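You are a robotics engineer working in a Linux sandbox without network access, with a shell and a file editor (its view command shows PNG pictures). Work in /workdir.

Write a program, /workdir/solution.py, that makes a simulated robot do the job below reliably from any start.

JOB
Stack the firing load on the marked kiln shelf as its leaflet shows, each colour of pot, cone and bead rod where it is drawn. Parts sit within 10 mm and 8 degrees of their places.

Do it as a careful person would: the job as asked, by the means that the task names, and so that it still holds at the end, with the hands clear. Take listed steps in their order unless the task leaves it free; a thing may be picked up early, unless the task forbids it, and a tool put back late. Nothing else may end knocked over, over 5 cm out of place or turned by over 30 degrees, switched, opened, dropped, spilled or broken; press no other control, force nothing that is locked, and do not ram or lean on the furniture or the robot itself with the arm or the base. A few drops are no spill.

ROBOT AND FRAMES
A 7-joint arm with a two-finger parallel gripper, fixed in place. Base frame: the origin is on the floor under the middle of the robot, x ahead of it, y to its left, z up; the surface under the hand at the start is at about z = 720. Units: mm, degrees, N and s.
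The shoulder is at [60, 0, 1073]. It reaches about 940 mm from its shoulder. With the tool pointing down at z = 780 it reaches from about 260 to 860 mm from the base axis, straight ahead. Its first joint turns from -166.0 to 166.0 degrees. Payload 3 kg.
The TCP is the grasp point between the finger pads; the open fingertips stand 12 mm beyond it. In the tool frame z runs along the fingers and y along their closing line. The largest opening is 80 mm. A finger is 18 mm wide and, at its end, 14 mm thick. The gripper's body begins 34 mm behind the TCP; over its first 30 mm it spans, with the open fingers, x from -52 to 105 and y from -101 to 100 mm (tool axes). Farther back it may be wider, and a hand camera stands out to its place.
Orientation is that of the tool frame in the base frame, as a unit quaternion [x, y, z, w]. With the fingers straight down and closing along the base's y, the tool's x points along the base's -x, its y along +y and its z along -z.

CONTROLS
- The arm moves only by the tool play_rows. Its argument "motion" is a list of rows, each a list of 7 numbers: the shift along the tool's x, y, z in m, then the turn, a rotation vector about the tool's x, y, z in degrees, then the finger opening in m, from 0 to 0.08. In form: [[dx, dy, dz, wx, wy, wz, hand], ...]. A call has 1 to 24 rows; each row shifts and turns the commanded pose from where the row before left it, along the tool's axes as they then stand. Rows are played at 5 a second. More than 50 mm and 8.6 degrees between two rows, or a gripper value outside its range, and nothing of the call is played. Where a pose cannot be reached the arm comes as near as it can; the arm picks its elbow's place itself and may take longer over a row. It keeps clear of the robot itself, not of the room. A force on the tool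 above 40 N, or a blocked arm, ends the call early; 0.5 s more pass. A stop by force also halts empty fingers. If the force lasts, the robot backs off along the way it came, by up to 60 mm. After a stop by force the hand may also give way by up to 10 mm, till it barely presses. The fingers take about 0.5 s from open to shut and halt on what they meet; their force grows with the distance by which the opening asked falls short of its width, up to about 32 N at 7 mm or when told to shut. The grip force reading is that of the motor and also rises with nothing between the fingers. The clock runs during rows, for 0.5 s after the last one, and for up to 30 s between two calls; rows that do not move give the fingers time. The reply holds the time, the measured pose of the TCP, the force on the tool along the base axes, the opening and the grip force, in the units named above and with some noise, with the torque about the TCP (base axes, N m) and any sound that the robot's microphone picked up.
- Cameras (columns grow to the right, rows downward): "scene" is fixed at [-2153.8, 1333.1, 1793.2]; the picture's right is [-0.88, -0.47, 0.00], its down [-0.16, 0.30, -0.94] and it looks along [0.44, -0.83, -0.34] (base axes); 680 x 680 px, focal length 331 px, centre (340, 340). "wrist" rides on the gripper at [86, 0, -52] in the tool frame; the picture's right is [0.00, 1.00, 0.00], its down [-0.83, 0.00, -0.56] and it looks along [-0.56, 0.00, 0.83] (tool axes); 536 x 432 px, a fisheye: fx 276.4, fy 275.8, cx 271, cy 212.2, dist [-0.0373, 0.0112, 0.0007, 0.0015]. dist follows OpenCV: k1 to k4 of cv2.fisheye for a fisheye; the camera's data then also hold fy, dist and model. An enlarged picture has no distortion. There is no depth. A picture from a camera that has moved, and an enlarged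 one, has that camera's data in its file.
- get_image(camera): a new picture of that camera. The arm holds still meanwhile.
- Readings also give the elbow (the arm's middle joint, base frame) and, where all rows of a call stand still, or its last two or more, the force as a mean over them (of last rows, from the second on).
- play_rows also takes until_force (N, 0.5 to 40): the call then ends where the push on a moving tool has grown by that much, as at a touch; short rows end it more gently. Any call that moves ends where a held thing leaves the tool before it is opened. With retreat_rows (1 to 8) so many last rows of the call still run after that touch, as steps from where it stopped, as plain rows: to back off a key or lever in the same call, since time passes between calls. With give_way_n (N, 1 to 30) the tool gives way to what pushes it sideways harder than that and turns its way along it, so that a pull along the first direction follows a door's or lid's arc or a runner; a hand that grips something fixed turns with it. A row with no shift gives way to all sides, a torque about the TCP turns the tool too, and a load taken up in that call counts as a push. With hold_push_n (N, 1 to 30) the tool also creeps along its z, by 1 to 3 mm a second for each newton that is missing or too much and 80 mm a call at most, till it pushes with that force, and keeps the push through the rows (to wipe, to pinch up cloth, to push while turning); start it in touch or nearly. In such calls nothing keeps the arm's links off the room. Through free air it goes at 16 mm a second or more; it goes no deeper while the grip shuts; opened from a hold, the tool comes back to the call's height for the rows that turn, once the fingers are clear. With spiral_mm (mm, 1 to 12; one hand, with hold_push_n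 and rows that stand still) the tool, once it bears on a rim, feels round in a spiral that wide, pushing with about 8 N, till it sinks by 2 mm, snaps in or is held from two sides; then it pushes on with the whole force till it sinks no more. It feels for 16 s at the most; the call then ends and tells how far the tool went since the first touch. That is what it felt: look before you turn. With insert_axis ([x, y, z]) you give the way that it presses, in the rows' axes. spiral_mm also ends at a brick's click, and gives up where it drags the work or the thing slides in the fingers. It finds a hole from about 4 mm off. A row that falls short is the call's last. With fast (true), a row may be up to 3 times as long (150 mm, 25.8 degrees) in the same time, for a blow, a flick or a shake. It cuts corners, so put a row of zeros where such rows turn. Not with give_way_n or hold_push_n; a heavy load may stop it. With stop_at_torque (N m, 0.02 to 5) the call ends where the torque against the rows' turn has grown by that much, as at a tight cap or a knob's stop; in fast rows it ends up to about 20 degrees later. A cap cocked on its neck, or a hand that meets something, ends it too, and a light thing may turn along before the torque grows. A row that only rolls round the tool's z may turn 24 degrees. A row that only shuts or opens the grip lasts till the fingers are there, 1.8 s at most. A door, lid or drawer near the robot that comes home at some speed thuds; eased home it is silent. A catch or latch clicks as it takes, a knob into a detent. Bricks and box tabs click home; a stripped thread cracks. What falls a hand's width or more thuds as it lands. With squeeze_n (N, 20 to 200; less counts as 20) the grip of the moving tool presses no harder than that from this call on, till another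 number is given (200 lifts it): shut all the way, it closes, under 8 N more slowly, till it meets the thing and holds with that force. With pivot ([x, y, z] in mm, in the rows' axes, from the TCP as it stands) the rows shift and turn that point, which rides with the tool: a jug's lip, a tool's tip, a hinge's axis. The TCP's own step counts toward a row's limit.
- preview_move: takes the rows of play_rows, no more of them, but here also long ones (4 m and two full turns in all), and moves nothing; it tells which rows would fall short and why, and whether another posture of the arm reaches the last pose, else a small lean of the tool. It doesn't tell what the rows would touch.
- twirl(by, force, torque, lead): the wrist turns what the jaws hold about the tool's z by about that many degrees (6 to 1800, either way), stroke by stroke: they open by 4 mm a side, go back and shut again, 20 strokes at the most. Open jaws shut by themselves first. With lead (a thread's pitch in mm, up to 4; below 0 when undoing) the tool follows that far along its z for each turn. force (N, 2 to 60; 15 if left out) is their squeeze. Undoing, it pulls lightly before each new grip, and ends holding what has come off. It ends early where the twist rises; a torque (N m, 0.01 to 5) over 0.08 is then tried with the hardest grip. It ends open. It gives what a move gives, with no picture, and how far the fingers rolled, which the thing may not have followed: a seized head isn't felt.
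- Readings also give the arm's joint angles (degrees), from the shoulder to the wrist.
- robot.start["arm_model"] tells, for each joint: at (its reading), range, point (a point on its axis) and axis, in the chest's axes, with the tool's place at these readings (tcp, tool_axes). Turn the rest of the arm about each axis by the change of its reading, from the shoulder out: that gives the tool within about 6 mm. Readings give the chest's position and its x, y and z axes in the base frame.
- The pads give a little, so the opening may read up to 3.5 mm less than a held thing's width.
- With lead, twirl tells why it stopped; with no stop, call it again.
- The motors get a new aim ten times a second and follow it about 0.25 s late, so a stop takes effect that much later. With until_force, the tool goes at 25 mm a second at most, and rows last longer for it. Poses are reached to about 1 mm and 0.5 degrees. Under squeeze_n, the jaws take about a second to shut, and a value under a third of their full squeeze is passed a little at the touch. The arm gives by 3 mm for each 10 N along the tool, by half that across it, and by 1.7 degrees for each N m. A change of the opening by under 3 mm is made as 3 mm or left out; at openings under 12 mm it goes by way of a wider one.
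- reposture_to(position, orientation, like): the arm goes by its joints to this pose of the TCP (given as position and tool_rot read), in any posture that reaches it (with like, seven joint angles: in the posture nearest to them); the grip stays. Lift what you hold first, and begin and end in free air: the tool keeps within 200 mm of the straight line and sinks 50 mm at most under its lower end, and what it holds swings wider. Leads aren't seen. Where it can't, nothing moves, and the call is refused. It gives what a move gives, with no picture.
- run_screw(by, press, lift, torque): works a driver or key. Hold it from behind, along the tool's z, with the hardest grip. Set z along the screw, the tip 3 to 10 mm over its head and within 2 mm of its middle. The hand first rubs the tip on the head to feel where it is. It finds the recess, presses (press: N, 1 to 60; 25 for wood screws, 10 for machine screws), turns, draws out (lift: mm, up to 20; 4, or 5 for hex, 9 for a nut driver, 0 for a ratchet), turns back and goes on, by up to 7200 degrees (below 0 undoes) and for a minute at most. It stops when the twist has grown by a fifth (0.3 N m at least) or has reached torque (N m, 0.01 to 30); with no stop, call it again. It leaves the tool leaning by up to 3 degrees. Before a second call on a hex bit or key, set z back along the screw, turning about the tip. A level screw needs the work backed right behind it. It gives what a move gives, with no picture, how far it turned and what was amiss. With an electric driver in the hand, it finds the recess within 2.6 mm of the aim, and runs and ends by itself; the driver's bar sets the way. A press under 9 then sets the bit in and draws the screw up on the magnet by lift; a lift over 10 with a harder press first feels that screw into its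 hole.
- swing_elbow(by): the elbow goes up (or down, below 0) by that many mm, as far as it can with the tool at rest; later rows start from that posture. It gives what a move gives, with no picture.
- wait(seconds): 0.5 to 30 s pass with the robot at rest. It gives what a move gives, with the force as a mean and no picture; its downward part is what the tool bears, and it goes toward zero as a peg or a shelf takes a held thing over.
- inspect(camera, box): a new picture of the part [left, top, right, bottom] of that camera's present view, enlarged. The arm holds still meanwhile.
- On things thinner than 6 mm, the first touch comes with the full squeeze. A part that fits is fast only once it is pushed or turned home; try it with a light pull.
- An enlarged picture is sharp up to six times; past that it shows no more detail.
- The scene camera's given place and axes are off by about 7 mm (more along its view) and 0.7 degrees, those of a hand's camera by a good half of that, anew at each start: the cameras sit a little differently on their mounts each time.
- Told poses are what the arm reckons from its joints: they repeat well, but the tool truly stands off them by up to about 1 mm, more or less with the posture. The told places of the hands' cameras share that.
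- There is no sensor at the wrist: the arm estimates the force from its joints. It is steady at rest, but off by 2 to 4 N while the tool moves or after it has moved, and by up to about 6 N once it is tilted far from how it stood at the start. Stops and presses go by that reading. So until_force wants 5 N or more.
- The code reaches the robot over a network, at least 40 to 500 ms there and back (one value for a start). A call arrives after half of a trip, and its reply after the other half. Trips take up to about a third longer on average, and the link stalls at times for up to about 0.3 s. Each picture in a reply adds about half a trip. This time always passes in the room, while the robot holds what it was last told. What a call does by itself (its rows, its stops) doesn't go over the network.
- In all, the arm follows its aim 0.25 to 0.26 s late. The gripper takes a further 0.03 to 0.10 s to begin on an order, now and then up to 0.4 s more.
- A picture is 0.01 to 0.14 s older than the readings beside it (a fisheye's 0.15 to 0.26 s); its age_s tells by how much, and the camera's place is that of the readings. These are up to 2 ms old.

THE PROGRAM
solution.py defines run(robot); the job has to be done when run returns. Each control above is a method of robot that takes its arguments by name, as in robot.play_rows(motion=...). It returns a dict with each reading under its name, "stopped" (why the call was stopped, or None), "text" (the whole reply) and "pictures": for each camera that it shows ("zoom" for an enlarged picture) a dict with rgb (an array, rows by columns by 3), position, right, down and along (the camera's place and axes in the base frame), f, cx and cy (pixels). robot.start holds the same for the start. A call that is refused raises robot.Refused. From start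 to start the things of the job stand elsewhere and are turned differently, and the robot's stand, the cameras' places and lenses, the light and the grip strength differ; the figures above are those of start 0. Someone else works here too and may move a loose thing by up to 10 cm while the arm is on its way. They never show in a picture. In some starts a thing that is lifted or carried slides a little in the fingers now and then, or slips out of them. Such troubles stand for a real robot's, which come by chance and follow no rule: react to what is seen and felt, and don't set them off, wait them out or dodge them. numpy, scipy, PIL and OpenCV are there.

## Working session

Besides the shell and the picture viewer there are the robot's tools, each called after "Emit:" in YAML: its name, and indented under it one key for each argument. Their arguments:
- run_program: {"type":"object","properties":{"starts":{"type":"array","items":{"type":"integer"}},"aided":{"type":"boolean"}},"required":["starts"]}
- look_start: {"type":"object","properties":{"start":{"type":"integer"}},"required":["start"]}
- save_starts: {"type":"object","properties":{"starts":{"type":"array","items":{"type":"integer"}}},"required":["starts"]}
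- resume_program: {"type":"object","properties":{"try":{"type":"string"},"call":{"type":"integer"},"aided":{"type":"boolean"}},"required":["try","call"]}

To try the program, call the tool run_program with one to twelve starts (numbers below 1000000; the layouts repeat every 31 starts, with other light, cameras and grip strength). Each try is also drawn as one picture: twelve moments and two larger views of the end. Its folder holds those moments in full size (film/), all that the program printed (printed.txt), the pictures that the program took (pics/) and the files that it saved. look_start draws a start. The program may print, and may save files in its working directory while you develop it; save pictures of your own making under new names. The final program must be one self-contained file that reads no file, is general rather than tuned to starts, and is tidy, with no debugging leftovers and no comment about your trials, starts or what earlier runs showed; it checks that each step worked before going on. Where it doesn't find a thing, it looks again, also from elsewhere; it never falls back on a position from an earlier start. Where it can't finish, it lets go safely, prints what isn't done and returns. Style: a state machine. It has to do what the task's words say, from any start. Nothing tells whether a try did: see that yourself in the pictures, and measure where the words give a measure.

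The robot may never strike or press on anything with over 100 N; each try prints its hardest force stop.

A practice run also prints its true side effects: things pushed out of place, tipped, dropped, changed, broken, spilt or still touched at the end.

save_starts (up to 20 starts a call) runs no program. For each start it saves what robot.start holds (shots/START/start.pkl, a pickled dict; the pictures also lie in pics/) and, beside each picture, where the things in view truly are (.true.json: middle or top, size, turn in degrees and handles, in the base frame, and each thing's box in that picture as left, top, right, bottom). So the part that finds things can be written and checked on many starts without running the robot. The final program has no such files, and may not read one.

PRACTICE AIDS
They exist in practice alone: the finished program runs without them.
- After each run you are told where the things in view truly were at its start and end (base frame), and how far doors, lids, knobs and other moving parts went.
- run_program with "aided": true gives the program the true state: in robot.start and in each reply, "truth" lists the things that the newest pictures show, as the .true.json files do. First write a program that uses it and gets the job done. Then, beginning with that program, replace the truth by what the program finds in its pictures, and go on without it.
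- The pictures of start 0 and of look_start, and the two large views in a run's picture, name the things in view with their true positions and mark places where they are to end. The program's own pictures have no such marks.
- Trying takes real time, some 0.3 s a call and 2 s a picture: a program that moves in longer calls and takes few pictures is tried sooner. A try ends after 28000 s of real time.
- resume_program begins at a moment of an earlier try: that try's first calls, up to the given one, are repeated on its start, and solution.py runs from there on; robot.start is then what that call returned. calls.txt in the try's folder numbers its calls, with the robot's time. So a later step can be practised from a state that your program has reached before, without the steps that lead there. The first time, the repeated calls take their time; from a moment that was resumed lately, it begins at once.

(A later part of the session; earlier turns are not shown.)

Emit:
run_program:
  starts: [26,57,88,19,47,48,49,51,52,53,54,55]
  aided: true

```text
start 26: the program ran to its end; ended at 1027 s after 664 calls; force stops 0; side effects: none; picture: runs/023_start26/film.png
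truly, at the start (base frame, mm): kiln stilt middle [477.0, 158.0, 737.0], turned -81.0 degrees; little pink pot middle [913.0, 181.0, 744.0], turned 82.0 degrees; kiln stilt middle [771.0, 127.0, 737.0], turned -95.0 degrees; little blue pot middle [864.0, 74.0, 749.0], turned 65.0 degrees; kiln stilt middle [782.0, 48.0, 737.0], turned 144.0 degrees; little green pot middle [688.0, 227.0, 749.0], turned 146.0 degrees; tall kiln post middle [157.0, 533.0, 755.0], turned -88.0 degrees; tall kiln post middle [257.0, 537.0, 765.0], turned -86.0 degrees; tall kiln post middle [299.0, 368.0, 765.0], turned 105.0 degrees; plain kiln shelf middle [414.0, 506.0, 774.0], turned -45.0 degrees; cone holder middle [408.0, 233.0, 738.0], turned 40.0 degrees; red witness cone middle [373.0, 352.0, 759.0], turned -45.0 degrees; yellow witness cone middle [377.0, 299.0, 759.0], turned -45.0 degrees; grey witness cone middle [331.0, 309.0, 759.0], turned -45.0 degrees; bead rack middle [588.0, 116.0, 751.0], turned -132.0 degrees; orange bead rod middle [728.0, 14.0, 750.0], turned -45.0 degrees
truly, at the end (base frame, mm): little pink pot middle [557.0, 287.0, 773.0], turned 65.0 degrees; kiln stilt middle [557.0, 287.0, 746.0], turned 135.0 degrees; little green pot middle [645.0, 297.0, 773.0], turned 158.0 degrees; tall kiln post middle [488.0, 315.0, 774.0], turned -135.0 degrees; tall kiln post middle [585.0, 218.0, 774.0], turned -135.0 degrees; plain kiln shelf middle [584.0, 315.0, 813.0], turned -44.0 degrees; cone holder middle [548.0, 280.0, 826.0], turned -45.0 degrees; red witness cone middle [524.0, 301.0, 851.0], turned -45.0 degrees; yellow witness cone middle [546.0, 279.0, 851.0], turned -45.0 degrees; grey witness cone middle [569.0, 256.0, 851.0], turned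 -44.0 degrees; bead rack middle [610.0, 340.0, 839.0], turned -45.0 degrees; orange bead rod middle [597.0, 330.0, 854.0], turned -45.0 degrees; purple bead rod middle [621.0, 351.0, 854.0], turned 135.0 degrees; marked kiln shelf middle [584.0, 315.0, 734.0], turned -45.0 degrees; kiln board middle [552.0, 283.0, 745.0], turned -45.0 degrees; firing load leaflet middle [729.0, 536.0, 853.0], turned -43.0 degrees
[301] set_down: the tan post does not go down to its place
[664] The load is stacked as the leaflet shows.
[664] calls 664 pics 131 real 1025 clock 1027.0

start 57: the program ran to its end; ended at 828 s after 587 calls; force stops 0; side effects: none; picture: runs/023_start57/film.png
truly, at the start (base frame, mm): kiln stilt middle [477.0, 158.0, 737.0], turned -81.0 degrees; little pink pot middle [913.0, 181.0, 744.0], turned 82.0 degrees; kiln stilt middle [771.0, 127.0, 737.0], turned -95.0 degrees; little blue pot middle [864.0, 74.0, 749.0], turned 65.0 degrees; kiln stilt middle [782.0, 48.0, 737.0], turned 144.0 degrees; little green pot middle [688.0, 227.0, 749.0], turned 146.0 degrees; tall kiln post middle [157.0, 533.0, 755.0], turned -88.0 degrees; tall kiln post middle [257.0, 537.0, 765.0], turned -86.0 degrees; tall kiln post middle [299.0, 368.0, 765.0], turned 105.0 degrees; plain kiln shelf middle [414.0, 506.0, 774.0], turned -45.0 degrees; cone holder middle [408.0, 233.0, 738.0], turned 40.0 degrees; red witness cone middle [373.0, 352.0, 759.0], turned -45.0 degrees; yellow witness cone middle [377.0, 299.0, 759.0], turned -45.0 degrees; grey witness cone middle [331.0, 309.0, 759.0], turned -45.0 degrees; bead rack middle [588.0, 116.0, 751.0], turned -132.0 degrees; orange bead rod middle [728.0, 14.0, 750.0], turned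 -45.0 degrees
truly, at the end (base frame, mm): little pink pot middle [556.0, 287.0, 773.0], turned 62.0 degrees; kiln stilt middle [556.0, 287.0, 746.0], turned 135.0 degrees; little green pot middle [643.0, 298.0, 773.0], turned 161.0 degrees; tall kiln post middle [487.0, 315.0, 774.0], turned -135.0 degrees; tall kiln post middle [583.0, 218.0, 774.0], turned -135.0 degrees; plain kiln shelf middle [583.0, 316.0, 813.0], turned -45.0 degrees; cone holder middle [547.0, 280.0, 826.0], turned -45.0 degrees; red witness cone middle [523.0, 301.0, 851.0], turned -45.0 degrees; yellow witness cone middle [546.0, 279.0, 851.0], turned -45.0 degrees; grey witness cone middle [568.0, 257.0, 851.0], turned -45.0 degrees; bead rack middle [608.0, 340.0, 839.0], turned -45.0 degrees; orange bead rod middle [596.0, 329.0, 854.0], turned -45.0 degrees; purple bead rod middle [619.0, 352.0, 854.0], turned 135.0 degrees; marked kiln shelf middle [583.0, 315.0, 734.0], turned -45.0 degrees; kiln board middle [552.0, 283.0, 745.0], turned -45.0 degrees; firing load leaflet middle [729.0, 536.0, 853.0], turned -43.0 degrees
[587] The load is stacked as the leaflet shows.
[587] calls 587 pics 116 real 847 clock 827.9

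start 88: the program ran to its end; ended at 1455 s after 839 calls; force stops 0; side effects: none; picture: runs/023_start88/film.png
truly, at the start (base frame, mm): kiln stilt middle [477.0, 158.0, 737.0], turned -81.0 degrees; little pink pot middle [913.0, 181.0, 744.0], turned 82.0 degrees; kiln stilt middle [771.0, 127.0, 737.0], turned -95.0 degrees; little blue pot middle [864.0, 74.0, 749.0], turned 65.0 degrees; kiln stilt middle [782.0, 48.0, 737.0], turned 144.0 degrees; little green pot middle [688.0, 227.0, 749.0], turned 146.0 degrees; tall kiln post middle [157.0, 533.0, 755.0], turned -88.0 degrees; tall kiln post middle [257.0, 537.0, 765.0], turned -86.0 degrees; tall kiln post middle [299.0, 368.0, 765.0], turned 105.0 degrees; plain kiln shelf middle [414.0, 506.0, 774.0], turned -45.0 degrees; cone holder middle [408.0, 233.0, 738.0], turned 40.0 degrees; red witness cone middle [373.0, 352.0, 759.0], turned -45.0 degrees; yellow witness cone middle [377.0, 299.0, 759.0], turned -45.0 degrees; grey witness cone middle [331.0, 309.0, 759.0], turned -45.0 degrees; bead rack middle [588.0, 116.0, 751.0], turned -132.0 degrees; orange bead rod middle [728.0, 14.0, 750.0], turned -45.0 degrees
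truly, at the end (base frame, mm): little pink pot middle [555.0, 287.0, 773.0], turned 61.0 degrees; kiln stilt middle [644.0, 299.0, 746.0], turned -45.0 degrees; kiln stilt middle [556.0, 286.0, 746.0], turned 135.0 degrees; little green pot middle [643.0, 299.0, 773.0], turned 156.0 degrees; tall kiln post middle [487.0, 315.0, 774.0], turned -135.0 degrees; tall kiln post middle [584.0, 218.0, 774.0], turned -134.0 degrees; plain kiln shelf middle [586.0, 313.0, 813.0], turned -44.0 degrees; cone holder middle [549.0, 280.0, 826.0], turned 136.0 degrees; red witness cone middle [525.0, 300.0, 851.0], turned -45.0 degrees; yellow witness cone middle [547.0, 278.0, 851.0], turned -45.0 degrees; grey witness cone middle [569.0, 256.0, 851.0], turned -45.0 degrees; bead rack middle [609.0, 339.0, 839.0], turned -45.0 degrees; orange bead rod middle [596.0, 329.0, 854.0], turned -45.0 degrees; purple bead rod middle [716.0, 2.0, 737.0], turned 45.0 degrees; marked kiln shelf middle [583.0, 315.0, 734.0], turned -45.0 degrees; kiln board middle [552.0, 283.0, 745.0], turned -45.0 degrees
[394] pick: the clay holder has moved
[622] plan: there is no way to take the purple rod
[648] plan: there is no way to take the purple rod
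[730] plan: there is no way to take the purple rod
[839] Not done: purple rod (back).
[839] calls 839 pics 175 real 1338 clock 1455.2

start 19: the program ran to its end; ended at 948 s after 662 calls; force stops 0; side effects: none; picture: runs/023_start19/film.png
truly, at the start (base frame, mm): kiln stilt middle [367.0, -430.0, 735.0], turned -175.0 degrees; little pink pot middle [716.0, -487.0, 746.0], turned 158.0 degrees; kiln stilt middle [388.0, -308.0, 737.0], turned -42.0 degrees; little blue pot middle [627.0, -518.0, 749.0], turned -91.0 degrees; kiln stilt middle [562.0, -559.0, 732.0], turned 169.0 degrees; little green pot middle [681.0, -319.0, 749.0], turned -87.0 degrees; tall kiln post middle [398.0, 237.0, 765.0], turned 162.0 degrees; tall kiln post middle [411.0, 173.0, 765.0], turned -138.0 degrees; tall kiln post middle [426.0, 79.0, 765.0], turned -62.0 degrees; plain kiln shelf middle [600.0, 115.0, 774.0], turned -90.0 degrees; cone holder middle [408.0, -140.0, 738.0], turned -33.0 degrees; red witness cone middle [463.0, 35.0, 759.0], turned -90.0 degrees; yellow witness cone middle [428.0, -5.0, 759.0], turned -90.0 degrees; grey witness cone middle [403.0, 35.0, 759.0], turned -90.0 degrees; bead rack middle [479.0, -316.0, 751.0], turned -68.0 degrees; orange bead rod middle [475.0, -455.0, 750.0], turned -90.0 degrees
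truly, at the end (base frame, mm): kiln stilt middle [544.0, -142.0, 746.0], turned -90.0 degrees; tall kiln post middle [518.0, -73.0, 774.0], turned 90.0 degrees; tall kiln post middle [517.0, -209.0, 774.0], turned 180.0 degrees; plain kiln shelf middle [586.0, -140.0, 813.0], turned -90.0 degrees; cone holder middle [535.0, -141.0, 826.0], turned 89.0 degrees; red witness cone middle [534.0, -110.0, 851.0], turned -91.0 degrees; yellow witness cone middle [532.0, -140.0, 851.0], turned -90.0 degrees; grey witness cone middle [531.0, -173.0, 851.0], turned -90.0 degrees; bead rack middle [619.0, -140.0, 839.0], turned -90.0 degrees; orange bead rod middle [603.0, -141.0, 854.0], turned 90.0 degrees; purple bead rod middle [635.0, -141.0, 854.0], turned 90.0 degrees; marked kiln shelf middle [585.0, -140.0, 734.0], turned -90.0 degrees; kiln board middle [540.0, -140.0, 745.0], turned -90.0 degrees; firing load leaflet middle [842.0, -139.0, 853.0], turned -95.0 degrees
[380] pick: the arm stopped: stopped in row 4: the held thing left the tool; the commanded pose is now the measured one
[412] pick: the tan rack has moved
[662] The load is stacked as the leaflet shows.
[662] calls 662 pics 134 real 955 clock 947.5

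start 47: the program ran to its end; ended at 1147 s after 656 calls; force stops 0; side effects: none; picture: runs/023_start47/film.png
truly, at the start (base frame, mm): kiln stilt middle [507.0, -65.0, 733.0], turned 22.0 degrees; little pink pot middle [783.0, 205.0, 739.0], turned -39.0 degrees; kiln stilt middle [769.0, 81.0, 737.0], turned -45.0 degrees; little green pot middle [602.0, 227.0, 749.0], turned -36.0 degrees; tall kiln post middle [94.0, 599.0, 732.0], turned 117.0 degrees; tall kiln post middle [73.0, 419.0, 765.0], turned 149.0 degrees; tall kiln post middle [111.0, 364.0, 765.0], turned 20.0 degrees; plain kiln shelf middle [272.0, 506.0, 774.0], turned -45.0 degrees; cone holder middle [284.0, 242.0, 738.0], turned -4.0 degrees; red witness cone middle [232.0, 352.0, 759.0], turned -45.0 degrees; yellow witness cone middle [235.0, 299.0, 759.0], turned -45.0 degrees; grey witness cone middle [189.0, 309.0, 759.0], turned -45.0 degrees; bead rack middle [443.0, 79.0, 751.0], turned -158.0 degrees; orange bead rod middle [587.0, 14.0, 750.0], turned -45.0 degrees; purple bead rod middle [552.0, -21.0, 750.0], turned -45.0 degrees; kiln board middle [410.0, 283.0, 745.0], turned -45.0 degrees
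truly, at the end (base frame, mm): little pink pot middle [414.0, 288.0, 773.0], turned -18.0 degrees; tall kiln post middle [346.0, 315.0, 774.0], turned 135.0 degrees; plain kiln shelf middle [443.0, 311.0, 813.0], turned -44.0 degrees; cone holder middle [408.0, 279.0, 826.0], turned -45.0 degrees; red witness cone middle [384.0, 299.0, 851.0], turned -45.0 degrees; yellow witness cone middle [406.0, 278.0, 851.0], turned -45.0 degrees; grey witness cone middle [428.0, 255.0, 851.0], turned -46.0 degrees; bead rack middle [468.0, 339.0, 839.0], turned -45.0 degrees; orange bead rod middle [455.0, 329.0, 854.0], turned -45.0 degrees; purple bead rod middle [479.0, 351.0, 854.0], turned 135.0 degrees; marked kiln shelf middle [442.0, 315.0, 734.0], turned -45.0 degrees; kiln board middle [410.0, 283.0, 745.0], turned -45.0 degrees; firing load leaflet middle [610.0, 483.0, 853.0], turned -46.0 degrees
[656] The load is stacked as the leaflet shows.
[656] calls 656 pics 126 real 1122 clock 1146.7

start 48: the program ran to its end; ended at 1028 s after 613 calls; force stops 0; side effects: none; picture: runs/023_start48/film.png
truly, at the start (base frame, mm): kiln stilt middle [413.0, 342.0, 737.0], turned 127.0 degrees; little pink pot middle [817.0, 165.0, 739.0], turned -16.0 degrees; kiln stilt middle [665.0, 38.0, 737.0], turned -75.0 degrees; little blue pot middle [848.0, -11.0, 745.0], turned -68.0 degrees; kiln stilt middle [754.0, 66.0, 737.0], turned 17.0 degrees; little green pot middle [653.0, 132.0, 749.0], turned -91.0 degrees; tall kiln post middle [163.0, 453.0, 765.0], turned 149.0 degrees; tall kiln post middle [132.0, 495.0, 755.0], turned -103.0 degrees; tall kiln post middle [248.0, 288.0, 765.0], turned -88.0 degrees; plain kiln shelf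 middle [343.0, 435.0, 774.0], turned -45.0 degrees; cone holder middle [351.0, 115.0, 738.0], turned -57.0 degrees; red witness cone middle [302.0, 281.0, 759.0], turned -45.0 degrees; yellow witness cone middle [306.0, 228.0, 759.0], turned -45.0 degrees; grey witness cone middle [260.0, 239.0, 759.0], turned -45.0 degrees; bead rack middle [518.0, 9.0, 751.0], turned 85.0 degrees; orange bead rod middle [658.0, -57.0, 750.0], turned -45.0 degrees
truly, at the end (base frame, mm): little pink pot middle [485.0, 217.0, 773.0], turned 3.0 degrees; kiln stilt middle [484.0, 216.0, 746.0], turned 44.0 degrees; little green pot middle [573.0, 228.0, 773.0], turned -69.0 degrees; tall kiln post middle [513.0, 147.0, 774.0], turned 45.0 degrees; tall kiln post middle [415.0, 245.0, 774.0], turned 135.0 degrees; plain kiln shelf middle [515.0, 244.0, 813.0], turned -44.0 degrees; cone holder middle [477.0, 209.0, 826.0], turned -45.0 degrees; red witness cone middle [453.0, 231.0, 851.0], turned -46.0 degrees; yellow witness cone middle [475.0, 208.0, 851.0], turned -45.0 degrees; grey witness cone middle [498.0, 186.0, 851.0], turned -45.0 degrees; bead rack middle [537.0, 269.0, 839.0], turned 135.0 degrees; orange bead rod middle [525.0, 259.0, 854.0], turned 135.0 degrees; purple bead rod middle [548.0, 281.0, 854.0], turned 135.0 degrees; marked kiln shelf middle [513.0, 244.0, 734.0], turned -45.0 degrees; kiln board middle [481.0, 212.0, 745.0], turned -45.0 degrees; firing load leaflet middle [693.0, 428.0, 853.0], turned -48.0 degrees
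[613] The load is stacked as the leaflet shows.
[613] calls 613 pics 120 real 1001 clock 1027.4

start 49: the program ran to its end; ended at 875 s after 608 calls; force stops 0; side effects: none; picture: runs/023_start49/film.png
truly, at the start (base frame, mm): kiln stilt middle [536.0, -292.0, 737.0], turned 139.0 degrees; little pink pot middle [650.0, -349.0, 749.0], turned 173.0 degrees; kiln stilt middle [572.0, -407.0, 737.0], turned -99.0 degrees; little blue pot middle [654.0, -519.0, 749.0], turned -152.0 degrees; kiln stilt middle [580.0, -553.0, 733.0], turned -41.0 degrees; little green pot middle [637.0, -276.0, 749.0], turned -176.0 degrees; tall kiln post middle [460.0, 291.0, 755.0], turned 74.0 degrees; tall kiln post middle [460.0, 218.0, 765.0], turned 75.0 degrees; tall kiln post middle [379.0, -56.0, 765.0], turned -139.0 degrees; plain kiln shelf middle [600.0, 115.0, 774.0], turned -90.0 degrees; cone holder middle [369.0, -293.0, 736.0], turned 85.0 degrees; red witness cone middle [463.0, 35.0, 759.0], turned -90.0 degrees; yellow witness cone middle [428.0, -5.0, 759.0], turned -90.0 degrees; grey witness cone middle [403.0, 35.0, 759.0], turned -90.0 degrees; bead rack middle [450.0, -305.0, 751.0], turned -90.0 degrees; orange bead rod middle [475.0, -455.0, 750.0], turned -90.0 degrees
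truly, at the end (base frame, mm): little blue pot middle [616.0, -87.0, 773.0], turned -102.0 degrees; tall kiln post middle [517.0, -72.0, 774.0], turned 0.0 degrees; plain kiln shelf middle [585.0, -140.0, 813.0], turned -90.0 degrees; cone holder middle [534.0, -141.0, 826.0], turned -90.0 degrees; red witness cone middle [532.0, -109.0, 851.0], turned -90.0 degrees; yellow witness cone middle [531.0, -140.0, 851.0], turned -90.0 degrees; grey witness cone middle [531.0, -172.0, 851.0], turned -90.0 degrees; bead rack middle [620.0, -140.0, 839.0], turned -90.0 degrees; orange bead rod middle [604.0, -140.0, 854.0], turned 90.0 degrees; purple bead rod middle [636.0, -139.0, 854.0], turned 90.0 degrees; marked kiln shelf middle [585.0, -140.0, 734.0], turned -90.0 degrees; kiln board middle [540.0, -140.0, 745.0], turned -90.0 degrees; firing load leaflet middle [852.0, -91.0, 853.0], turned -82.0 degrees
[608] The load is stacked as the leaflet shows.
[608] calls 608 pics 121 real 898 clock 874.9

start 51: the program ran to its end; ended at 1022 s after 670 calls; force stops 0; side effects: none; picture: runs/023_start51/film.png
truly, at the start (base frame, mm): kiln stilt middle [585.0, 139.0, 737.0], turned 99.0 degrees; little pink pot middle [842.0, 60.0, 745.0], turned -118.0 degrees; kiln stilt middle [636.0, 83.0, 737.0], turned 77.0 degrees; little blue pot middle [764.0, 92.0, 749.0], turned -45.0 degrees; kiln stilt middle [724.0, -47.0, 736.0], turned -97.0 degrees; little green pot middle [646.0, 190.0, 749.0], turned -107.0 degrees; tall kiln post middle [187.0, 388.0, 765.0], turned -121.0 degrees; tall kiln post middle [44.0, 470.0, 755.0], turned 108.0 degrees; tall kiln post middle [228.0, 339.0, 765.0], turned -98.0 degrees; plain kiln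 shelf middle [307.0, 470.0, 774.0], turned -45.0 degrees; cone holder middle [380.0, 130.0, 738.0], turned 159.0 degrees; red witness cone middle [267.0, 317.0, 759.0], turned -45.0 degrees; yellow witness cone middle [271.0, 264.0, 759.0], turned -45.0 degrees; grey witness cone middle [225.0, 274.0, 759.0], turned -45.0 degrees; bead rack middle [478.0, 52.0, 751.0], turned -34.0 degrees; orange bead rod middle [622.0, -21.0, 750.0], turned -45.0 degrees
truly, at the end (base frame, mm): kiln stilt middle [461.0, 339.0, 746.0], turned 135.0 degrees; little blue pot middle [462.0, 340.0, 773.0], turned -7.0 degrees; tall kiln post middle [381.0, 280.0, 774.0], turned 45.0 degrees; tall kiln post middle [526.0, 330.0, 774.0], turned 136.0 degrees; plain kiln shelf middle [476.0, 280.0, 813.0], turned -44.0 degrees; cone holder middle [444.0, 244.0, 826.0], turned -45.0 degrees; red witness cone middle [420.0, 265.0, 851.0], turned -45.0 degrees; yellow witness cone middle [443.0, 243.0, 851.0], turned -46.0 degrees; grey witness cone middle [464.0, 220.0, 851.0], turned -46.0 degrees; bead rack middle [503.0, 305.0, 839.0], turned 135.0 degrees; orange bead rod middle [491.0, 294.0, 854.0], turned 135.0 degrees; purple bead rod middle [514.0, 316.0, 854.0], turned 135.0 degrees; marked kiln shelf middle [477.0, 279.0, 734.0], turned -45.0 degrees; kiln board middle [445.0, 248.0, 745.0], turned -45.0 degrees; firing load leaflet middle [644.0, 509.0, 853.0], turned -58.0 degrees
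[215] pick: the arm stopped: stopped in row 3: the held thing left the tool; the commanded pose is now the measured one
[670] The load is stacked as the leaflet shows.
[670] calls 670 pics 131 real 1017 clock 1022.2

start 52: the program ran to its end; ended at 1039 s after 681 calls; force stops 0; side effects: none; picture: runs/023_start52/film.png
truly, at the start (base frame, mm): kiln stilt middle [291.0, 254.0, 737.0], turned 152.0 degrees; little pink pot middle [827.0, 239.0, 739.0], turned -151.0 degrees; kiln stilt middle [613.0, 206.0, 737.0], turned 42.0 degrees; little blue pot middle [747.0, 153.0, 749.0], turned -66.0 degrees; kiln stilt middle [741.0, 42.0, 736.0], turned -33.0 degrees; little green pot middle [354.0, 203.0, 749.0], turned 71.0 degrees; tall kiln post middle [45.0, 555.0, 755.0], turned 17.0 degrees; tall kiln post middle [100.0, 622.0, 732.0], turned -29.0 degrees; tall kiln post middle [74.0, 467.0, 765.0], turned -16.0 degrees; plain kiln shelf middle [308.0, 541.0, 774.0], turned -45.0 degrees; cone holder middle [543.0, 168.0, 738.0], turned -61.0 degrees; red witness cone middle [267.0, 387.0, 759.0], turned -45.0 degrees; yellow witness cone middle [271.0, 334.0, 759.0], turned -45.0 degrees; grey witness cone middle [225.0, 345.0, 759.0], turned -45.0 degrees; bead rack middle [470.0, 110.0, 751.0], turned 162.0 degrees; orange bead rod middle [622.0, 49.0, 750.0], turned -45.0 degrees
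truly, at the end (base frame, mm): little blue pot middle [460.0, 410.0, 773.0], turned -33.0 degrees; tall kiln post middle [380.0, 350.0, 774.0], turned 135.0 degrees; plain kiln shelf middle [477.0, 349.0, 813.0], turned -45.0 degrees; cone holder middle [442.0, 315.0, 826.0], turned -45.0 degrees; red witness cone middle [418.0, 336.0, 851.0], turned -46.0 degrees; yellow witness cone middle [440.0, 314.0, 851.0], turned -45.0 degrees; grey witness cone middle [463.0, 292.0, 851.0], turned -45.0 degrees; bead rack middle [501.0, 376.0, 839.0], turned -45.0 degrees; orange bead rod middle [490.0, 364.0, 854.0], turned -45.0 degrees; purple bead rod middle [513.0, 386.0, 854.0], turned -45.0 degrees; marked kiln shelf middle [477.0, 350.0, 734.0], turned -45.0 degrees; kiln board middle [445.0, 318.0, 745.0], turned -45.0 degrees; firing load leaflet middle [639.0, 584.0, 853.0], turned -54.0 degrees
[116] pick: the clay stilt has moved
[681] The load is stacked as the leaflet shows.
[681] calls 681 pics 136 real 1038 clock 1038.8

start 53: the program ran to its end; ended at 898 s after 644 calls; force stops 0; side effects: none; picture: runs/023_start53/film.png
truly, at the start (base frame, mm): kiln stilt middle [558.0, -317.0, 737.0], turned 175.0 degrees; little pink pot middle [697.0, -558.0, 739.0], turned -106.0 degrees; kiln stilt middle [307.0, -487.0, 733.0], turned -32.0 degrees; little blue pot middle [592.0, -546.0, 749.0], turned 20.0 degrees; kiln stilt middle [497.0, -473.0, 737.0], turned -37.0 degrees; little green pot middle [636.0, -371.0, 749.0], turned -108.0 degrees; tall kiln post middle [342.0, 167.0, 765.0], turned -22.0 degrees; tall kiln post middle [425.0, 81.0, 765.0], turned 120.0 degrees; tall kiln post middle [534.0, -70.0, 765.0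], turned -74.0 degrees; plain kiln shelf middle [550.0, 65.0, 774.0], turned -90.0 degrees; cone holder middle [341.0, -165.0, 738.0], turned 10.0 degrees; red witness cone middle [413.0, -15.0, 759.0], turned -90.0 degrees; yellow witness cone middle [378.0, -55.0, 759.0], turned -90.0 degrees; grey witness cone middle [353.0, -15.0, 759.0], turned -90.0 degrees; bead rack middle [381.0, -331.0, 751.0], turned -57.0 degrees; orange bead rod middle [425.0, -505.0, 750.0], turned -90.0 degrees
truly, at the end (base frame, mm): little blue pot middle [566.0, -136.0, 773.0], turned 75.0 degrees; tall kiln post middle [467.0, -122.0, 774.0], turned -90.0 degrees; plain kiln shelf middle [536.0, -192.0, 813.0], turned -89.0 degrees; cone holder middle [486.0, -190.0, 826.0], turned 90.0 degrees; red witness cone middle [484.0, -158.0, 851.0], turned -90.0 degrees; yellow witness cone middle [484.0, -190.0, 851.0], turned -90.0 degrees; grey witness cone middle [484.0, -222.0, 851.0], turned -90.0 degrees; bead rack middle [571.0, -191.0, 839.0], turned 90.0 degrees; orange bead rod middle [555.0, -190.0, 854.0], turned 90.0 degrees; purple bead rod middle [587.0, -191.0, 854.0], turned 90.0 degrees; marked kiln shelf middle [535.0, -190.0, 734.0], turned -90.0 degrees; kiln board middle [490.0, -190.0, 745.0], turned -90.0 degrees; firing load leaflet middle [792.0, -173.0, 853.0], turned -91.0 degrees
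[373] pick: the tan rack has moved
[644] The load is stacked as the leaflet shows.
[644] calls 644 pics 132 real 902 clock 898.3

start 54: the program ran to its end; ended at 938 s after 599 calls; force stops 0; side effects: none; picture: runs/023_start54/film.png
truly, at the start (base frame, mm): kiln stilt middle [561.0, 247.0, 737.0], turned -150.0 degrees; little pink pot middle [835.0, 98.0, 739.0], turned 4.0 degrees; kiln stilt middle [507.0, 7.0, 734.0], turned -172.0 degrees; little blue pot middle [765.0, 147.0, 749.0], turned -177.0 degrees; kiln stilt middle [730.0, 32.0, 736.0], turned -113.0 degrees; little green pot middle [653.0, 154.0, 749.0], turned -176.0 degrees; tall kiln post middle [68.0, 568.0, 755.0], turned -115.0 degrees; tall kiln post middle [37.0, 526.0, 755.0], turned -95.0 degrees; tall kiln post middle [166.0, 391.0, 765.0], turned 25.0 degrees; plain kiln shelf middle [307.0, 541.0, 774.0], turned -45.0 degrees; cone holder middle [375.0, 189.0, 738.0], turned 37.0 degrees; red witness cone middle [267.0, 387.0, 759.0], turned -45.0 degrees; yellow witness cone middle [270.0, 334.0, 759.0], turned -45.0 degrees; grey witness cone middle [225.0, 345.0, 759.0], turned -45.0 degrees; bead rack middle [498.0, 138.0, 751.0], turned -45.0 degrees; orange bead rod middle [622.0, 50.0, 750.0], turned -45.0 degrees
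truly, at the end (base frame, mm): little blue pot middle [460.0, 411.0, 773.0], turned -150.0 degrees; tall kiln post middle [380.0, 349.0, 774.0], turned -135.0 degrees; plain kiln shelf middle [475.0, 352.0, 813.0], turned -44.0 degrees; cone holder middle [440.0, 315.0, 826.0], turned 135.0 degrees; red witness cone middle [416.0, 336.0, 851.0], turned -45.0 degrees; yellow witness cone middle [438.0, 313.0, 851.0], turned -45.0 degrees; grey witness cone middle [461.0, 291.0, 851.0], turned -45.0 degrees; bead rack middle [501.0, 375.0, 839.0], turned -45.0 degrees; orange bead rod middle [490.0, 364.0, 854.0], turned -45.0 degrees; purple bead rod middle [512.0, 386.0, 854.0], turned -45.0 degrees; marked kiln shelf middle [477.0, 350.0, 734.0], turned -45.0 degrees; kiln board middle [445.0, 318.0, 745.0], turned -45.0 degrees; firing load leaflet middle [646.0, 575.0, 853.0], turned -34.0 degrees
[599] The load is stacked as the leaflet shows.
[599] calls 599 pics 119 real 907 clock 938.0

start 55: the program ran to its end; ended at 1232 s after 649 calls; force stops 0; side effects: none; picture: runs/023_start55/film.png
truly, at the start (base frame, mm): kiln stilt middle [529.0, 133.0, 737.0], turned 67.0 degrees; little pink pot middle [841.0, 123.0, 739.0], turned 153.0 degrees; kiln stilt middle [603.0, 155.0, 737.0], turned -32.0 degrees; little blue pot middle [686.0, -24.0, 749.0], turned -135.0 degrees; kiln stilt middle [736.0, 16.0, 737.0], turned 80.0 degrees; little green pot middle [376.0, 122.0, 749.0], turned 106.0 degrees; tall kiln post middle [146.0, 537.0, 755.0], turned -62.0 degrees; tall kiln post middle [95.0, 503.0, 755.0], turned -113.0 degrees; tall kiln post middle [368.0, 347.0, 765.0], turned 118.0 degrees; plain kiln shelf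 middle [308.0, 470.0, 774.0], turned -45.0 degrees; cone holder middle [317.0, 205.0, 738.0], turned 133.0 degrees; red witness cone middle [267.0, 317.0, 759.0], turned -45.0 degrees; yellow witness cone middle [271.0, 263.0, 759.0], turned -45.0 degrees; grey witness cone middle [225.0, 274.0, 759.0], turned -45.0 degrees; bead rack middle [479.0, 36.0, 751.0], turned -162.0 degrees; orange bead rod middle [622.0, -21.0, 750.0], turned -45.0 degrees
truly, at the end (base frame, mm): kiln stilt middle [460.0, 339.0, 746.0], turned 135.0 degrees; little blue pot middle [459.0, 340.0, 773.0], turned -88.0 degrees; tall kiln post middle [379.0, 279.0, 774.0], turned 135.0 degrees; plain kiln shelf middle [478.0, 280.0, 813.0], turned -44.0 degrees; cone holder middle [441.0, 245.0, 826.0], turned 135.0 degrees; red witness cone middle [418.0, 266.0, 851.0], turned -45.0 degrees; yellow witness cone middle [440.0, 243.0, 851.0], turned -46.0 degrees; grey witness cone middle [462.0, 220.0, 851.0], turned -46.0 degrees; bead rack middle [500.0, 305.0, 839.0], turned -45.0 degrees; orange bead rod middle [490.0, 293.0, 854.0], turned 135.0 degrees; purple bead rod middle [511.0, 317.0, 854.0], turned 135.0 degrees; marked kiln shelf middle [477.0, 279.0, 734.0], turned -45.0 degrees; kiln board middle [445.0, 247.0, 745.0], turned -45.0 degrees; firing load leaflet middle [602.0, 503.0, 853.0], turned -47.0 degrees
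[147] pick: the clay stilt has moved
[649] The load is stacked as the leaflet shows.
[649] calls 649 pics 130 real 1140 clock 1231.7
```

```bash
cd /workdir && grep -n "rod" runs/023_start88/log.txt | head -1; awk '/locate orange rod/{p=1} p' runs/023_start88/log.txt | cut -c1-200 | head -120
```

```text
150:     found 17 holder[22,-156,-1]t1 cone[-174,-122,22]t3 cone[-135,-155,21]t1 cone[-174,-181,22]t3 rod[315,-111,11]t2 rod[315,-161,12]t1
[558 970s] locate orange rod (front)
     #564 rod 1s2v m0.76 [ 315.  -112.5    4.5] t10.2 y-0.0 err [ 0.9 -0.2  0.3] true 5 -45.0
     #564 rod 1s2v m0.74 [ 315.  -112.6    4.5] t11.2 y-0.0 err [ 0.9 -0.2  0.3] true 5 -45.0
     cost 2.2 tilts 4 0 roll -89 -59 open 30.6 24.6 park False
[564 982s] pick 
     #567 rod 1s1v m0.77 [ 315.5 -112.4    5.1] t11.2 y-0.0 err [ 1.4 -0.4  0.9] true 5 -45.0
     held 13.4
[575 1004s] set_down 
     #577 rod 1s1v m0.85 [  0.8  17.3 149.8] t15.2 y0.1 err [ 1.3 -0.1  0.4] true 5 -45.0
     stop 581 stopped in row 9 z 861.2 F [-2.2, 1.4, 3.0]
     down dz -0.2 slid [0. 0. 0. 0. 0. 0.] o 13.4
     #587 rod 1s1v m0.88 [ -0.7  17.9 109.1] t15.0 y0.0 err [1.7 0.4 0.8] true 4 -45.0
[587 1022s] locate purple rod (back)
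     #593 rod 1s2v m0.82 [ 315.  -161.5    4.7] t3.0 y-0.0 err [  97.6 -350.6 -103.4] true 4 -45.0
     #593 rod 1s2v m0.82 [ 315.  -161.6    4.7] t3.4 y-0.0 err [  97.6 -350.6 -103.3] true 4 -45.0
     cost 1.5 tilts 3 0 roll 88 -0 open 30.6 24.6 park True
[593 1034s] pick 
     #596 rod 1s1v m0.85 [ 314.2 -161.4    5.1] t3.4 y0.1 err [  97.2 -349.9 -103. ] true 4 -45.0
     held 13.4
[604 1059s] set_down 
     #606 rod 1s1v m0.90 [ 314.8 -129.2   31.4] t0.9 y89.9 err [ 120.1 -327.8  -76.6] true 4 -45.0
     stop 610 stopped in row 8 z 744.4 F [-1.7, -0.6, 0.7]
     down dz 0.4 slid [0. 0. 0. 0. 0. 0.] o 13.4
     #616 rod 1s1v m0.87 [ 316.7 -128.7   -8.5] t0.0 y89.7 err [ 121.8 -328.9 -116.6] true 4 -45.0
[616 1076s] locate purple rod (back)
     #622 rod 1s2v m0.85 [ 316.3 -128.6   -9. ] t5.6 y89.7 err [ 122.1 -329.1 -117.1] true 4 -45.0
     #622 rod 1s2v m0.84 [ 316.2 -128.6   -9. ] t7.0 y89.7 err [ 122.1 -329.1 -117.1] true 4 -45.0
plan: there is no way to take the purple rod
[622 1087s] recover 
[624 1094s] survey 
     found 17 rod[318,-128,-2]t1
[642 1120s] locate purple rod (back)
     #648 rod 1s2v m0.84 [ 317.7 -128.6   -9. ] t5.1 y89.7 err [ 122.  -329.1 -117.1] true 4 -45.0
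     #648 rod 1s2v m0.84 [ 317.8 -128.7   -9. ] t5.8 y89.7 err [ 122.  -329.1 -117.1] true 4 -45.0
plan: there is no way to take the purple rod
[648 1131s] recover 
[650 1138s] survey 
     found 17 rod[318,-128,-2]t0
[668 1164s] locate purple rod (back)
     #674 rod 1s2v m0.86 [ 317.3 -128.5   -9.1] t1.9 y89.7 err [ 122.1 -329.  -117.2] true 4 -45.0
     #674 rod 1s2v m0.86 [ 317.5 -128.5   -9.1] t3.2 y89.7 err [ 122.1 -329.  -117.2] true 4 -45.0
     cost 4.1 tilts 3 0 roll 0 -0 open 24.6 24.6 park True
[674 1175s] pick 
     #677 rod 1s1v m0.85 [ 317.4 -128.9   -8.7] t3.2 y89.7 err [ 121.8 -329.1 -116.7] true 4 -45.0
     held 13.6
[684 1197s] set_down 
     #686 rod 1s1v m0.93 [ 314.6 -130.    31.4] t0.1 y90.1 err [ 119.3 -328.3  -76.6] true 5 -45.0
     stop 690 stopped in row 9 z 743.8 F [-2.8, 0.4, 2.3]
     down dz -0.2 slid [0. 0. 0. 0. 0. 0.] o 13.6
     #696 rod 1s1v m0.83 [ 315.  -129.4   -8.4] t0.0 y90.3 err [ 120.1 -328.2 -116.5] true 5 -45.0
[696 1214s] locate purple rod (back)
     #702 rod 1s2v m0.86 [ 315.7 -129.    -8.9] t2.8 y90.3 err [ 120.6 -328.1 -117. ] true 5 -45.0
     #702 rod 1s2v m0.86 [ 315.8 -129.    -8.9] t3.1 y90.3 err [ 120.6 -328.1 -117. ] true 5 -45.0
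     cost 2.1 tilts 3 0 roll -0 -0 open 30.6 24.6 park True
[702 1223s] pick 
     #705 rod 1s1v m0.85 [ 315.4 -129.2   -8.5] t3.1 y90.3 err [ 120.1 -328.  -116.5] true 5 -45.0
     held 13.6
[712 1244s] set_down 
     #714 rod 1s1v m0.92 [ 314.5 -130.9   31.7] t0.3 y90.2 err [ 118.7 -328.9  -76.3] true 5 -45.0
     stop 718 stopped in row 9 z 744.1 F [-1.0, 0.6, 1.9]
     down dz 0.1 slid [0. 0. 0. 0. 0. 0.] o 13.6
     #724 rod 1s1v m0.84 [ 314.9 -130.9   -8.5] t0.0 y90.0 err [ 119.  -329.1 -116.5] true 5 -45.0
[724 1261s] locate purple rod (back)
     #730 rod 1s2v m0.86 [ 315.4 -130.5   -8.9] t3.2 y90.0 err [ 119.3 -328.9 -117. ] true 5 -45.0
     #730 rod 1s2v m0.85 [ 315.5 -130.5   -9. ] t4.1 y90.0 err [ 119.3 -328.9 -117. ] true 5 -45.0
plan: there is no way to take the purple rod
[730 1270s] recover 
[732 1277s] survey 
     found 17 rod[315,-130,-2]t1
[750 1304s] locate purple rod (back)
     #756 rod 1s2v m0.86 [ 315.1 -130.5   -8.6] t0.7 y90.0 err [ 119.3 -328.9 -116.7] true 5 -45.0
     #756 rod 1s2v m0.86 [ 315.1 -130.5   -8.6] t1.2 y90.0 err [ 119.3 -328.9 -116.7] true 5 -45.0
     cost 1.2 tilts 1 0 roll -0 -0 open 30.6 24.6 park True
[756 1316s] pick 
     #759 rod 1s1v m0.83 [ 315.1 -131.1   -8.4] t1.2 y90.0 err [ 118.8 -329.3 -116.4] true 5 -45.0
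     held 13.4
[767 1338s] set_down 
     #769 rod 1s1v m0.93 [ 315.1 -129.9   31.1] t0.6 y90.0 err [ 119.9 -328.5  -77. ] true 5 -45.0
     stop 773 stopped in row 8 z 744.8 F [0.1, 0.8, 1.6]
     down dz 0.8 slid [0. 0. 0. 0. 0. 0.] o 13.4
     #779 rod 1s1v m0.83 [ 315.2 -128.9   -8.5] t0.0 y90.0 err [ 120.5 -328.  -116.6] true 5 -45.0
[779 1355s] locate purple rod (back)
     #785 rod 1s2v m0.85 [ 315.6 -128.6   -8.7] t1.3 y90.0 err [ 120.9 -327.9 -116.8] true 5 -45.0
     #785 rod 1s2v m0.85 [ 315.6 -128.6   -8.7] t1.8 y90.0 err [ 120.9 -327.9 -116.7] true 5 -45.0
     cost 1.1 tilts 2 0 roll -0 -0 open 30.6 24.6 park True
[785 1364s] pick 
     #788 rod 1s1v m0.86 [ 315.5 -128.9   -8.4] t1.8 y90.0 err [ 120.6 -328.  -116.4] true 5 -45.0
     held 13.4
[796 1385s] set_down 
     #798 rod 1s1v m0.94 [ 314.7 -129.5   30.9] t0.4 y90.1 err [ 119.8 -328.   -77.2] true 5 -45.0
     stop 802 stopped in row 8 z 744.4 F [-1.5, -0.1, 1.0]
     down dz 0.4 slid [0. 0. 0. 0. 0. 0.] o 13.4
     #808 rod 1s1v m0.82 [ 314.5 -129.3   -8.6] t0.0 y90.4 err [ 119.8 -327.7 -116.6] true 5 -45.0
[808 1402s] locate purple rod (back)
     #814 rod 1s2v m0.86 [ 314.7 -129.1   -8.6] t0.1 y90.4 err [ 120.1 -327.7 -116.7] true 5 -45.0
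     #814 rod 1s2v m0.86 [ 314.8 -129.1   -8.6] t0.8 y90.4 err [ 120.1 -327.7 -116.7] true 5 -45.0
     cost 1.1 tilts 1 0 roll -0 -0 open 30.6 24.6 park True
[814 1412s] pick 
     #817 rod 1s1v m0.86 [ 314.6 -129.4   -8.4] t0.8 y90.4 err [ 119.7 -327.8 -116.5] true 5 -45.0
     held 13.4
[824 1432s] set_down 
     #826 rod 1s1v m0.93 [ 314.5 -129.7   31.3] t0.2 y89.7 err [ 119.5 -328.   -76.7] true 5 -45.0
     stop 830 stopped in row 6 z 744.6 F [-1.3, 0.6, 0.9]
     down dz 0.6 slid [0. 0. 0. 0. 0. 0.] o 13.4
     #836 rod 1s1v m0.87 [ 314.9 -129.3   -8.4] t0.1 y89.8 err [ 120.  -328.  -116.5] true 5 -45.0
[836 1449s] finish 
Not done: purple rod (back).
calls 839 pics 175 real 1338 clock 1455.2
```

```bash
cd /workdir && grep -B22 -A12 "does not go down" runs/023_start26/log.txt | cut -c1-200; grep -A14 "locate pink" runs/023_start{26,57}/log.txt | cut -c1-190 | grep -v "^--" | head -30
```

```text
     down dz -0.9 slid [0. 0. 0. 0. 0. 0.] o 25.1
     #259 post 1s1v m0.87 [ 0.9 70.   0.2] t0.2 y0.0 err [ 0.6  0.2 -0.5] true 0 45.0
[259 387s] locate tan post (right)
     #265 post 5s2v m0.98 [-388.2  -73.6   -9. ] t0.1 y138.5 err [ 0.6  0.1 -0.8] true 0 -86.0
     #265 post 3s2v m0.98 [-388.2  -73.6   -9.1] t0.1 y138.5 err [ 0.6  0.1 -0.8] true 0 -86.0
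     cost 0.2 tilts 0 0 roll 21 23 open 41 35 park False
[265 396s] pick 
     #268 post 1s1v m0.99 [-388.   -73.6   -8.9] t0.1 y138.6 err [ 0.7  0.1 -0.7] true 0 -86.0
     held 24.4
[277 415s] set_down 
     #279 post 1s1v m0.72 [ 68.8 -66.7  38.1] t0.1 y89.6 err [ 1.   0.3 14.3] true 0 -135.0
     stop 281 stopped in row 3 z 816.0 F [-2.2, -0.9, 1.7]
     stop 282 stopped in row 4 z 816.3 F [-2.0, -1.2, 1.8]
     #285 post 1s1v m0.68 [ 68.7 -68.4  27.1] t1.3 y89.9 err [ 1.3  0.8 13.3] true 1 -135.0
     stop 287 stopped in row 4 z 816.2 F [0.0, -0.3, 2.1]
     stop 288 stopped in row 3 z 816.2 F [0.4, -0.4, 1.1]
     #291 post 1s1v m0.72 [ 69.1 -69.2  28.2] t1.0 y89.8 err [ 0.9  0.7 12.4] true 0 -135.0
     stop 293 stopped in row 4 z 815.9 F [0.8, -1.0, 3.5]
     stop 294 stopped in row 3 z 816.1 F [0.8, -1.3, 2.7]
     #297 post 1s1v m0.69 [ 68.4 -69.9  30.2] t0.9 y89.4 err [ 0.9  0.6 12.5] true 0 -134.0
     stop 299 stopped in row 4 z 815.9 F [-0.5, 0.5, 1.9]
     stop 300 stopped in row 3 z 816.0 F [-0.1, -0.2, 0.8]
set_down: the tan post does not go down to its place
[301 444s] recover 
     stop 306 stopped in row 1 z 806.8 F [0.9, -0.2, 0.4]
[309 457s] survey 
     found 17 shelf[-255,15,37]t0 rack[144,-138,13]t0 holder[-66,-182,-1]t0 post[-456,-148,17]t1 post[-268,-145,27]t0 cone[-174,-122,22]t3 cone[-135,-155,21]t1 cone[-174,-181,23]t3 rod[315,-111,12]t1 
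[328 481s] locate tan post (right)
     #334 post 2s2v m0.91 [-267.7 -144.8   -9.3] t0.1 y150.4 err [ 0.7  0.6 -1. ] true 0 -75.0
     #334 post 3s2v m0.91 [-267.7 -144.8   -9.3] t0.1 y150.4 err [ 0.7  0.6 -1. ] true 0 -75.0
     cost 0.1 tilts 0 0 roll -1 23 open 41 35 park False
[334 501s] pick 
     #337 post 1s1v m0.91 [-267.7 -144.9   -9.1] t0.0 y150.2 err [ 0.5  0.7 -0.8] true 0 -75.0
     held 25.1
[346 520s] set_down 
runs/023_start26/log.txt:[199 296s] locate pink pot (front)
runs/023_start26/log.txt-     #205 pot 5s2v m0.80 [327.6 131.8 -12.3] t17.0 y3.2 err [0.4 0.1 0.1] true 17 82.0
runs/023_start26/log.txt-     #205 pot 1s2v m0.80 [327.6 131.8 -12.3] t17.1 y3.5 err [0.4 0.1 0.1] true 17 82.0
runs/023_start26/log.txt-     cost 70.4 tilts 37 52 roll -143 -105 open 63.5 57.5 park False
runs/023_start26/log.txt-[205 306s] pick 
runs/023_start26/log.txt-     #208 pot 1s1v m0.91 [327.5 132.2 -11.8] t17.0 y3.5 err [0.6 0.3 0.7] true 17 82.0
runs/023_start26/log.txt-     held 44.5
runs/023_start26/log.txt-[217 329s] set_down 
runs/023_start26/log.txt-     #219 pot 1s1v m1.00 [  1.2 -39.   54.6] t1.0 y-14.9 err [ 0.3  0.6 -0.2] true 1 65.0
runs/023_start26/log.txt-     stop 223 stopped in row 6 z 786.5 F [2.7, 1.7, 1.5]
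runs/023_start26/log.txt-     down dz 1.3 slid [0. 0. 0. 0. 0. 0.] o 44.2
runs/023_start26/log.txt-     #229 pot 1s1v m0.90 [  0.2 -38.9  15.9] t0.0 y-12.5 err [1.  0.5 0.2] true 0 65.0
runs/023_start26/log.txt-[229 343s] locate tan post (back)
runs/023_start26/log.txt-     #235 post 2s2v m0.94 [-239.1 -162.8   -8.9] t0.2 y60.5 err [ 1.1  0.6 -0.7] true 0 105.0
runs/023_start26/log.txt-     #235 post 3s2v m0.94 [-239.1 -162.8   -8.9] t0.2 y60.5 err [ 1.1  0.6 -0.7] true 0 105.0
runs/023_start57/log.txt:[194 262s] locate pink pot (front)
runs/023_start57/log.txt-     #200 pot 5s2v m0.82 [327.5 131.5 -12.7] t17.0 y4.2 err [-1.4  0.2 -0. ] true 17 82.0
runs/023_start57/log.txt-     #200 pot 1s2v m0.82 [327.5 131.5 -12.7] t17.1 y4.3 err [-1.4  0.2 -0. ] true 17 82.0
runs/023_start57/log.txt-     cost 69.9 tilts 37 52 roll -143 -105 open 63.5 57.5 park False
runs/023_start57/log.txt-[200 270s] pick 
runs/023_start57/log.txt-     #203 pot 1s1v m0.90 [327.4 132.2 -11.8] t17.1 y4.2 err [-1.   0.8  0.8] true 17 82.0
runs/023_start57/log.txt-     held 44.5
runs/023_start57/log.txt-[212 291s] set_down 
runs/023_start57/log.txt-     #214 pot 1s1v m0.99 [ -0.4 -39.4  55.7] t0.5 y-15.1 err [-1.3  0.9  0.1] true 0 62.0
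runs/023_start57/log.txt-     stop 218 stopped in row 7 z 786.3 F [-2.3, 1.2, 1.8]
runs/023_start57/log.txt-     down dz 0.9 slid [0. 0. 0. 0. 0. 0.] o 44.5
runs/023_start57/log.txt-     #224 pot 1s1v m0.91 [ -0.3 -39.6  16. ] t0.1 y-14.4 err [-1.3  0.6  0.5] true 0 62.0
runs/023_start57/log.txt-[224 304s] locate tan post (back)
runs/023_start57/log.txt-     #230 post 2s2v m0.94 [-239.  -162.9   -9.4] t0.0 y60.4 err [-0.4  0.8 -0.9] true 0 105.0
runs/023_start57/log.txt-     #230 post 3s2v m0.94 [-239.  -162.9   -9.4] t0.0 y60.4 err [-0.4  0.8 -1. ] true 0 105.0
```

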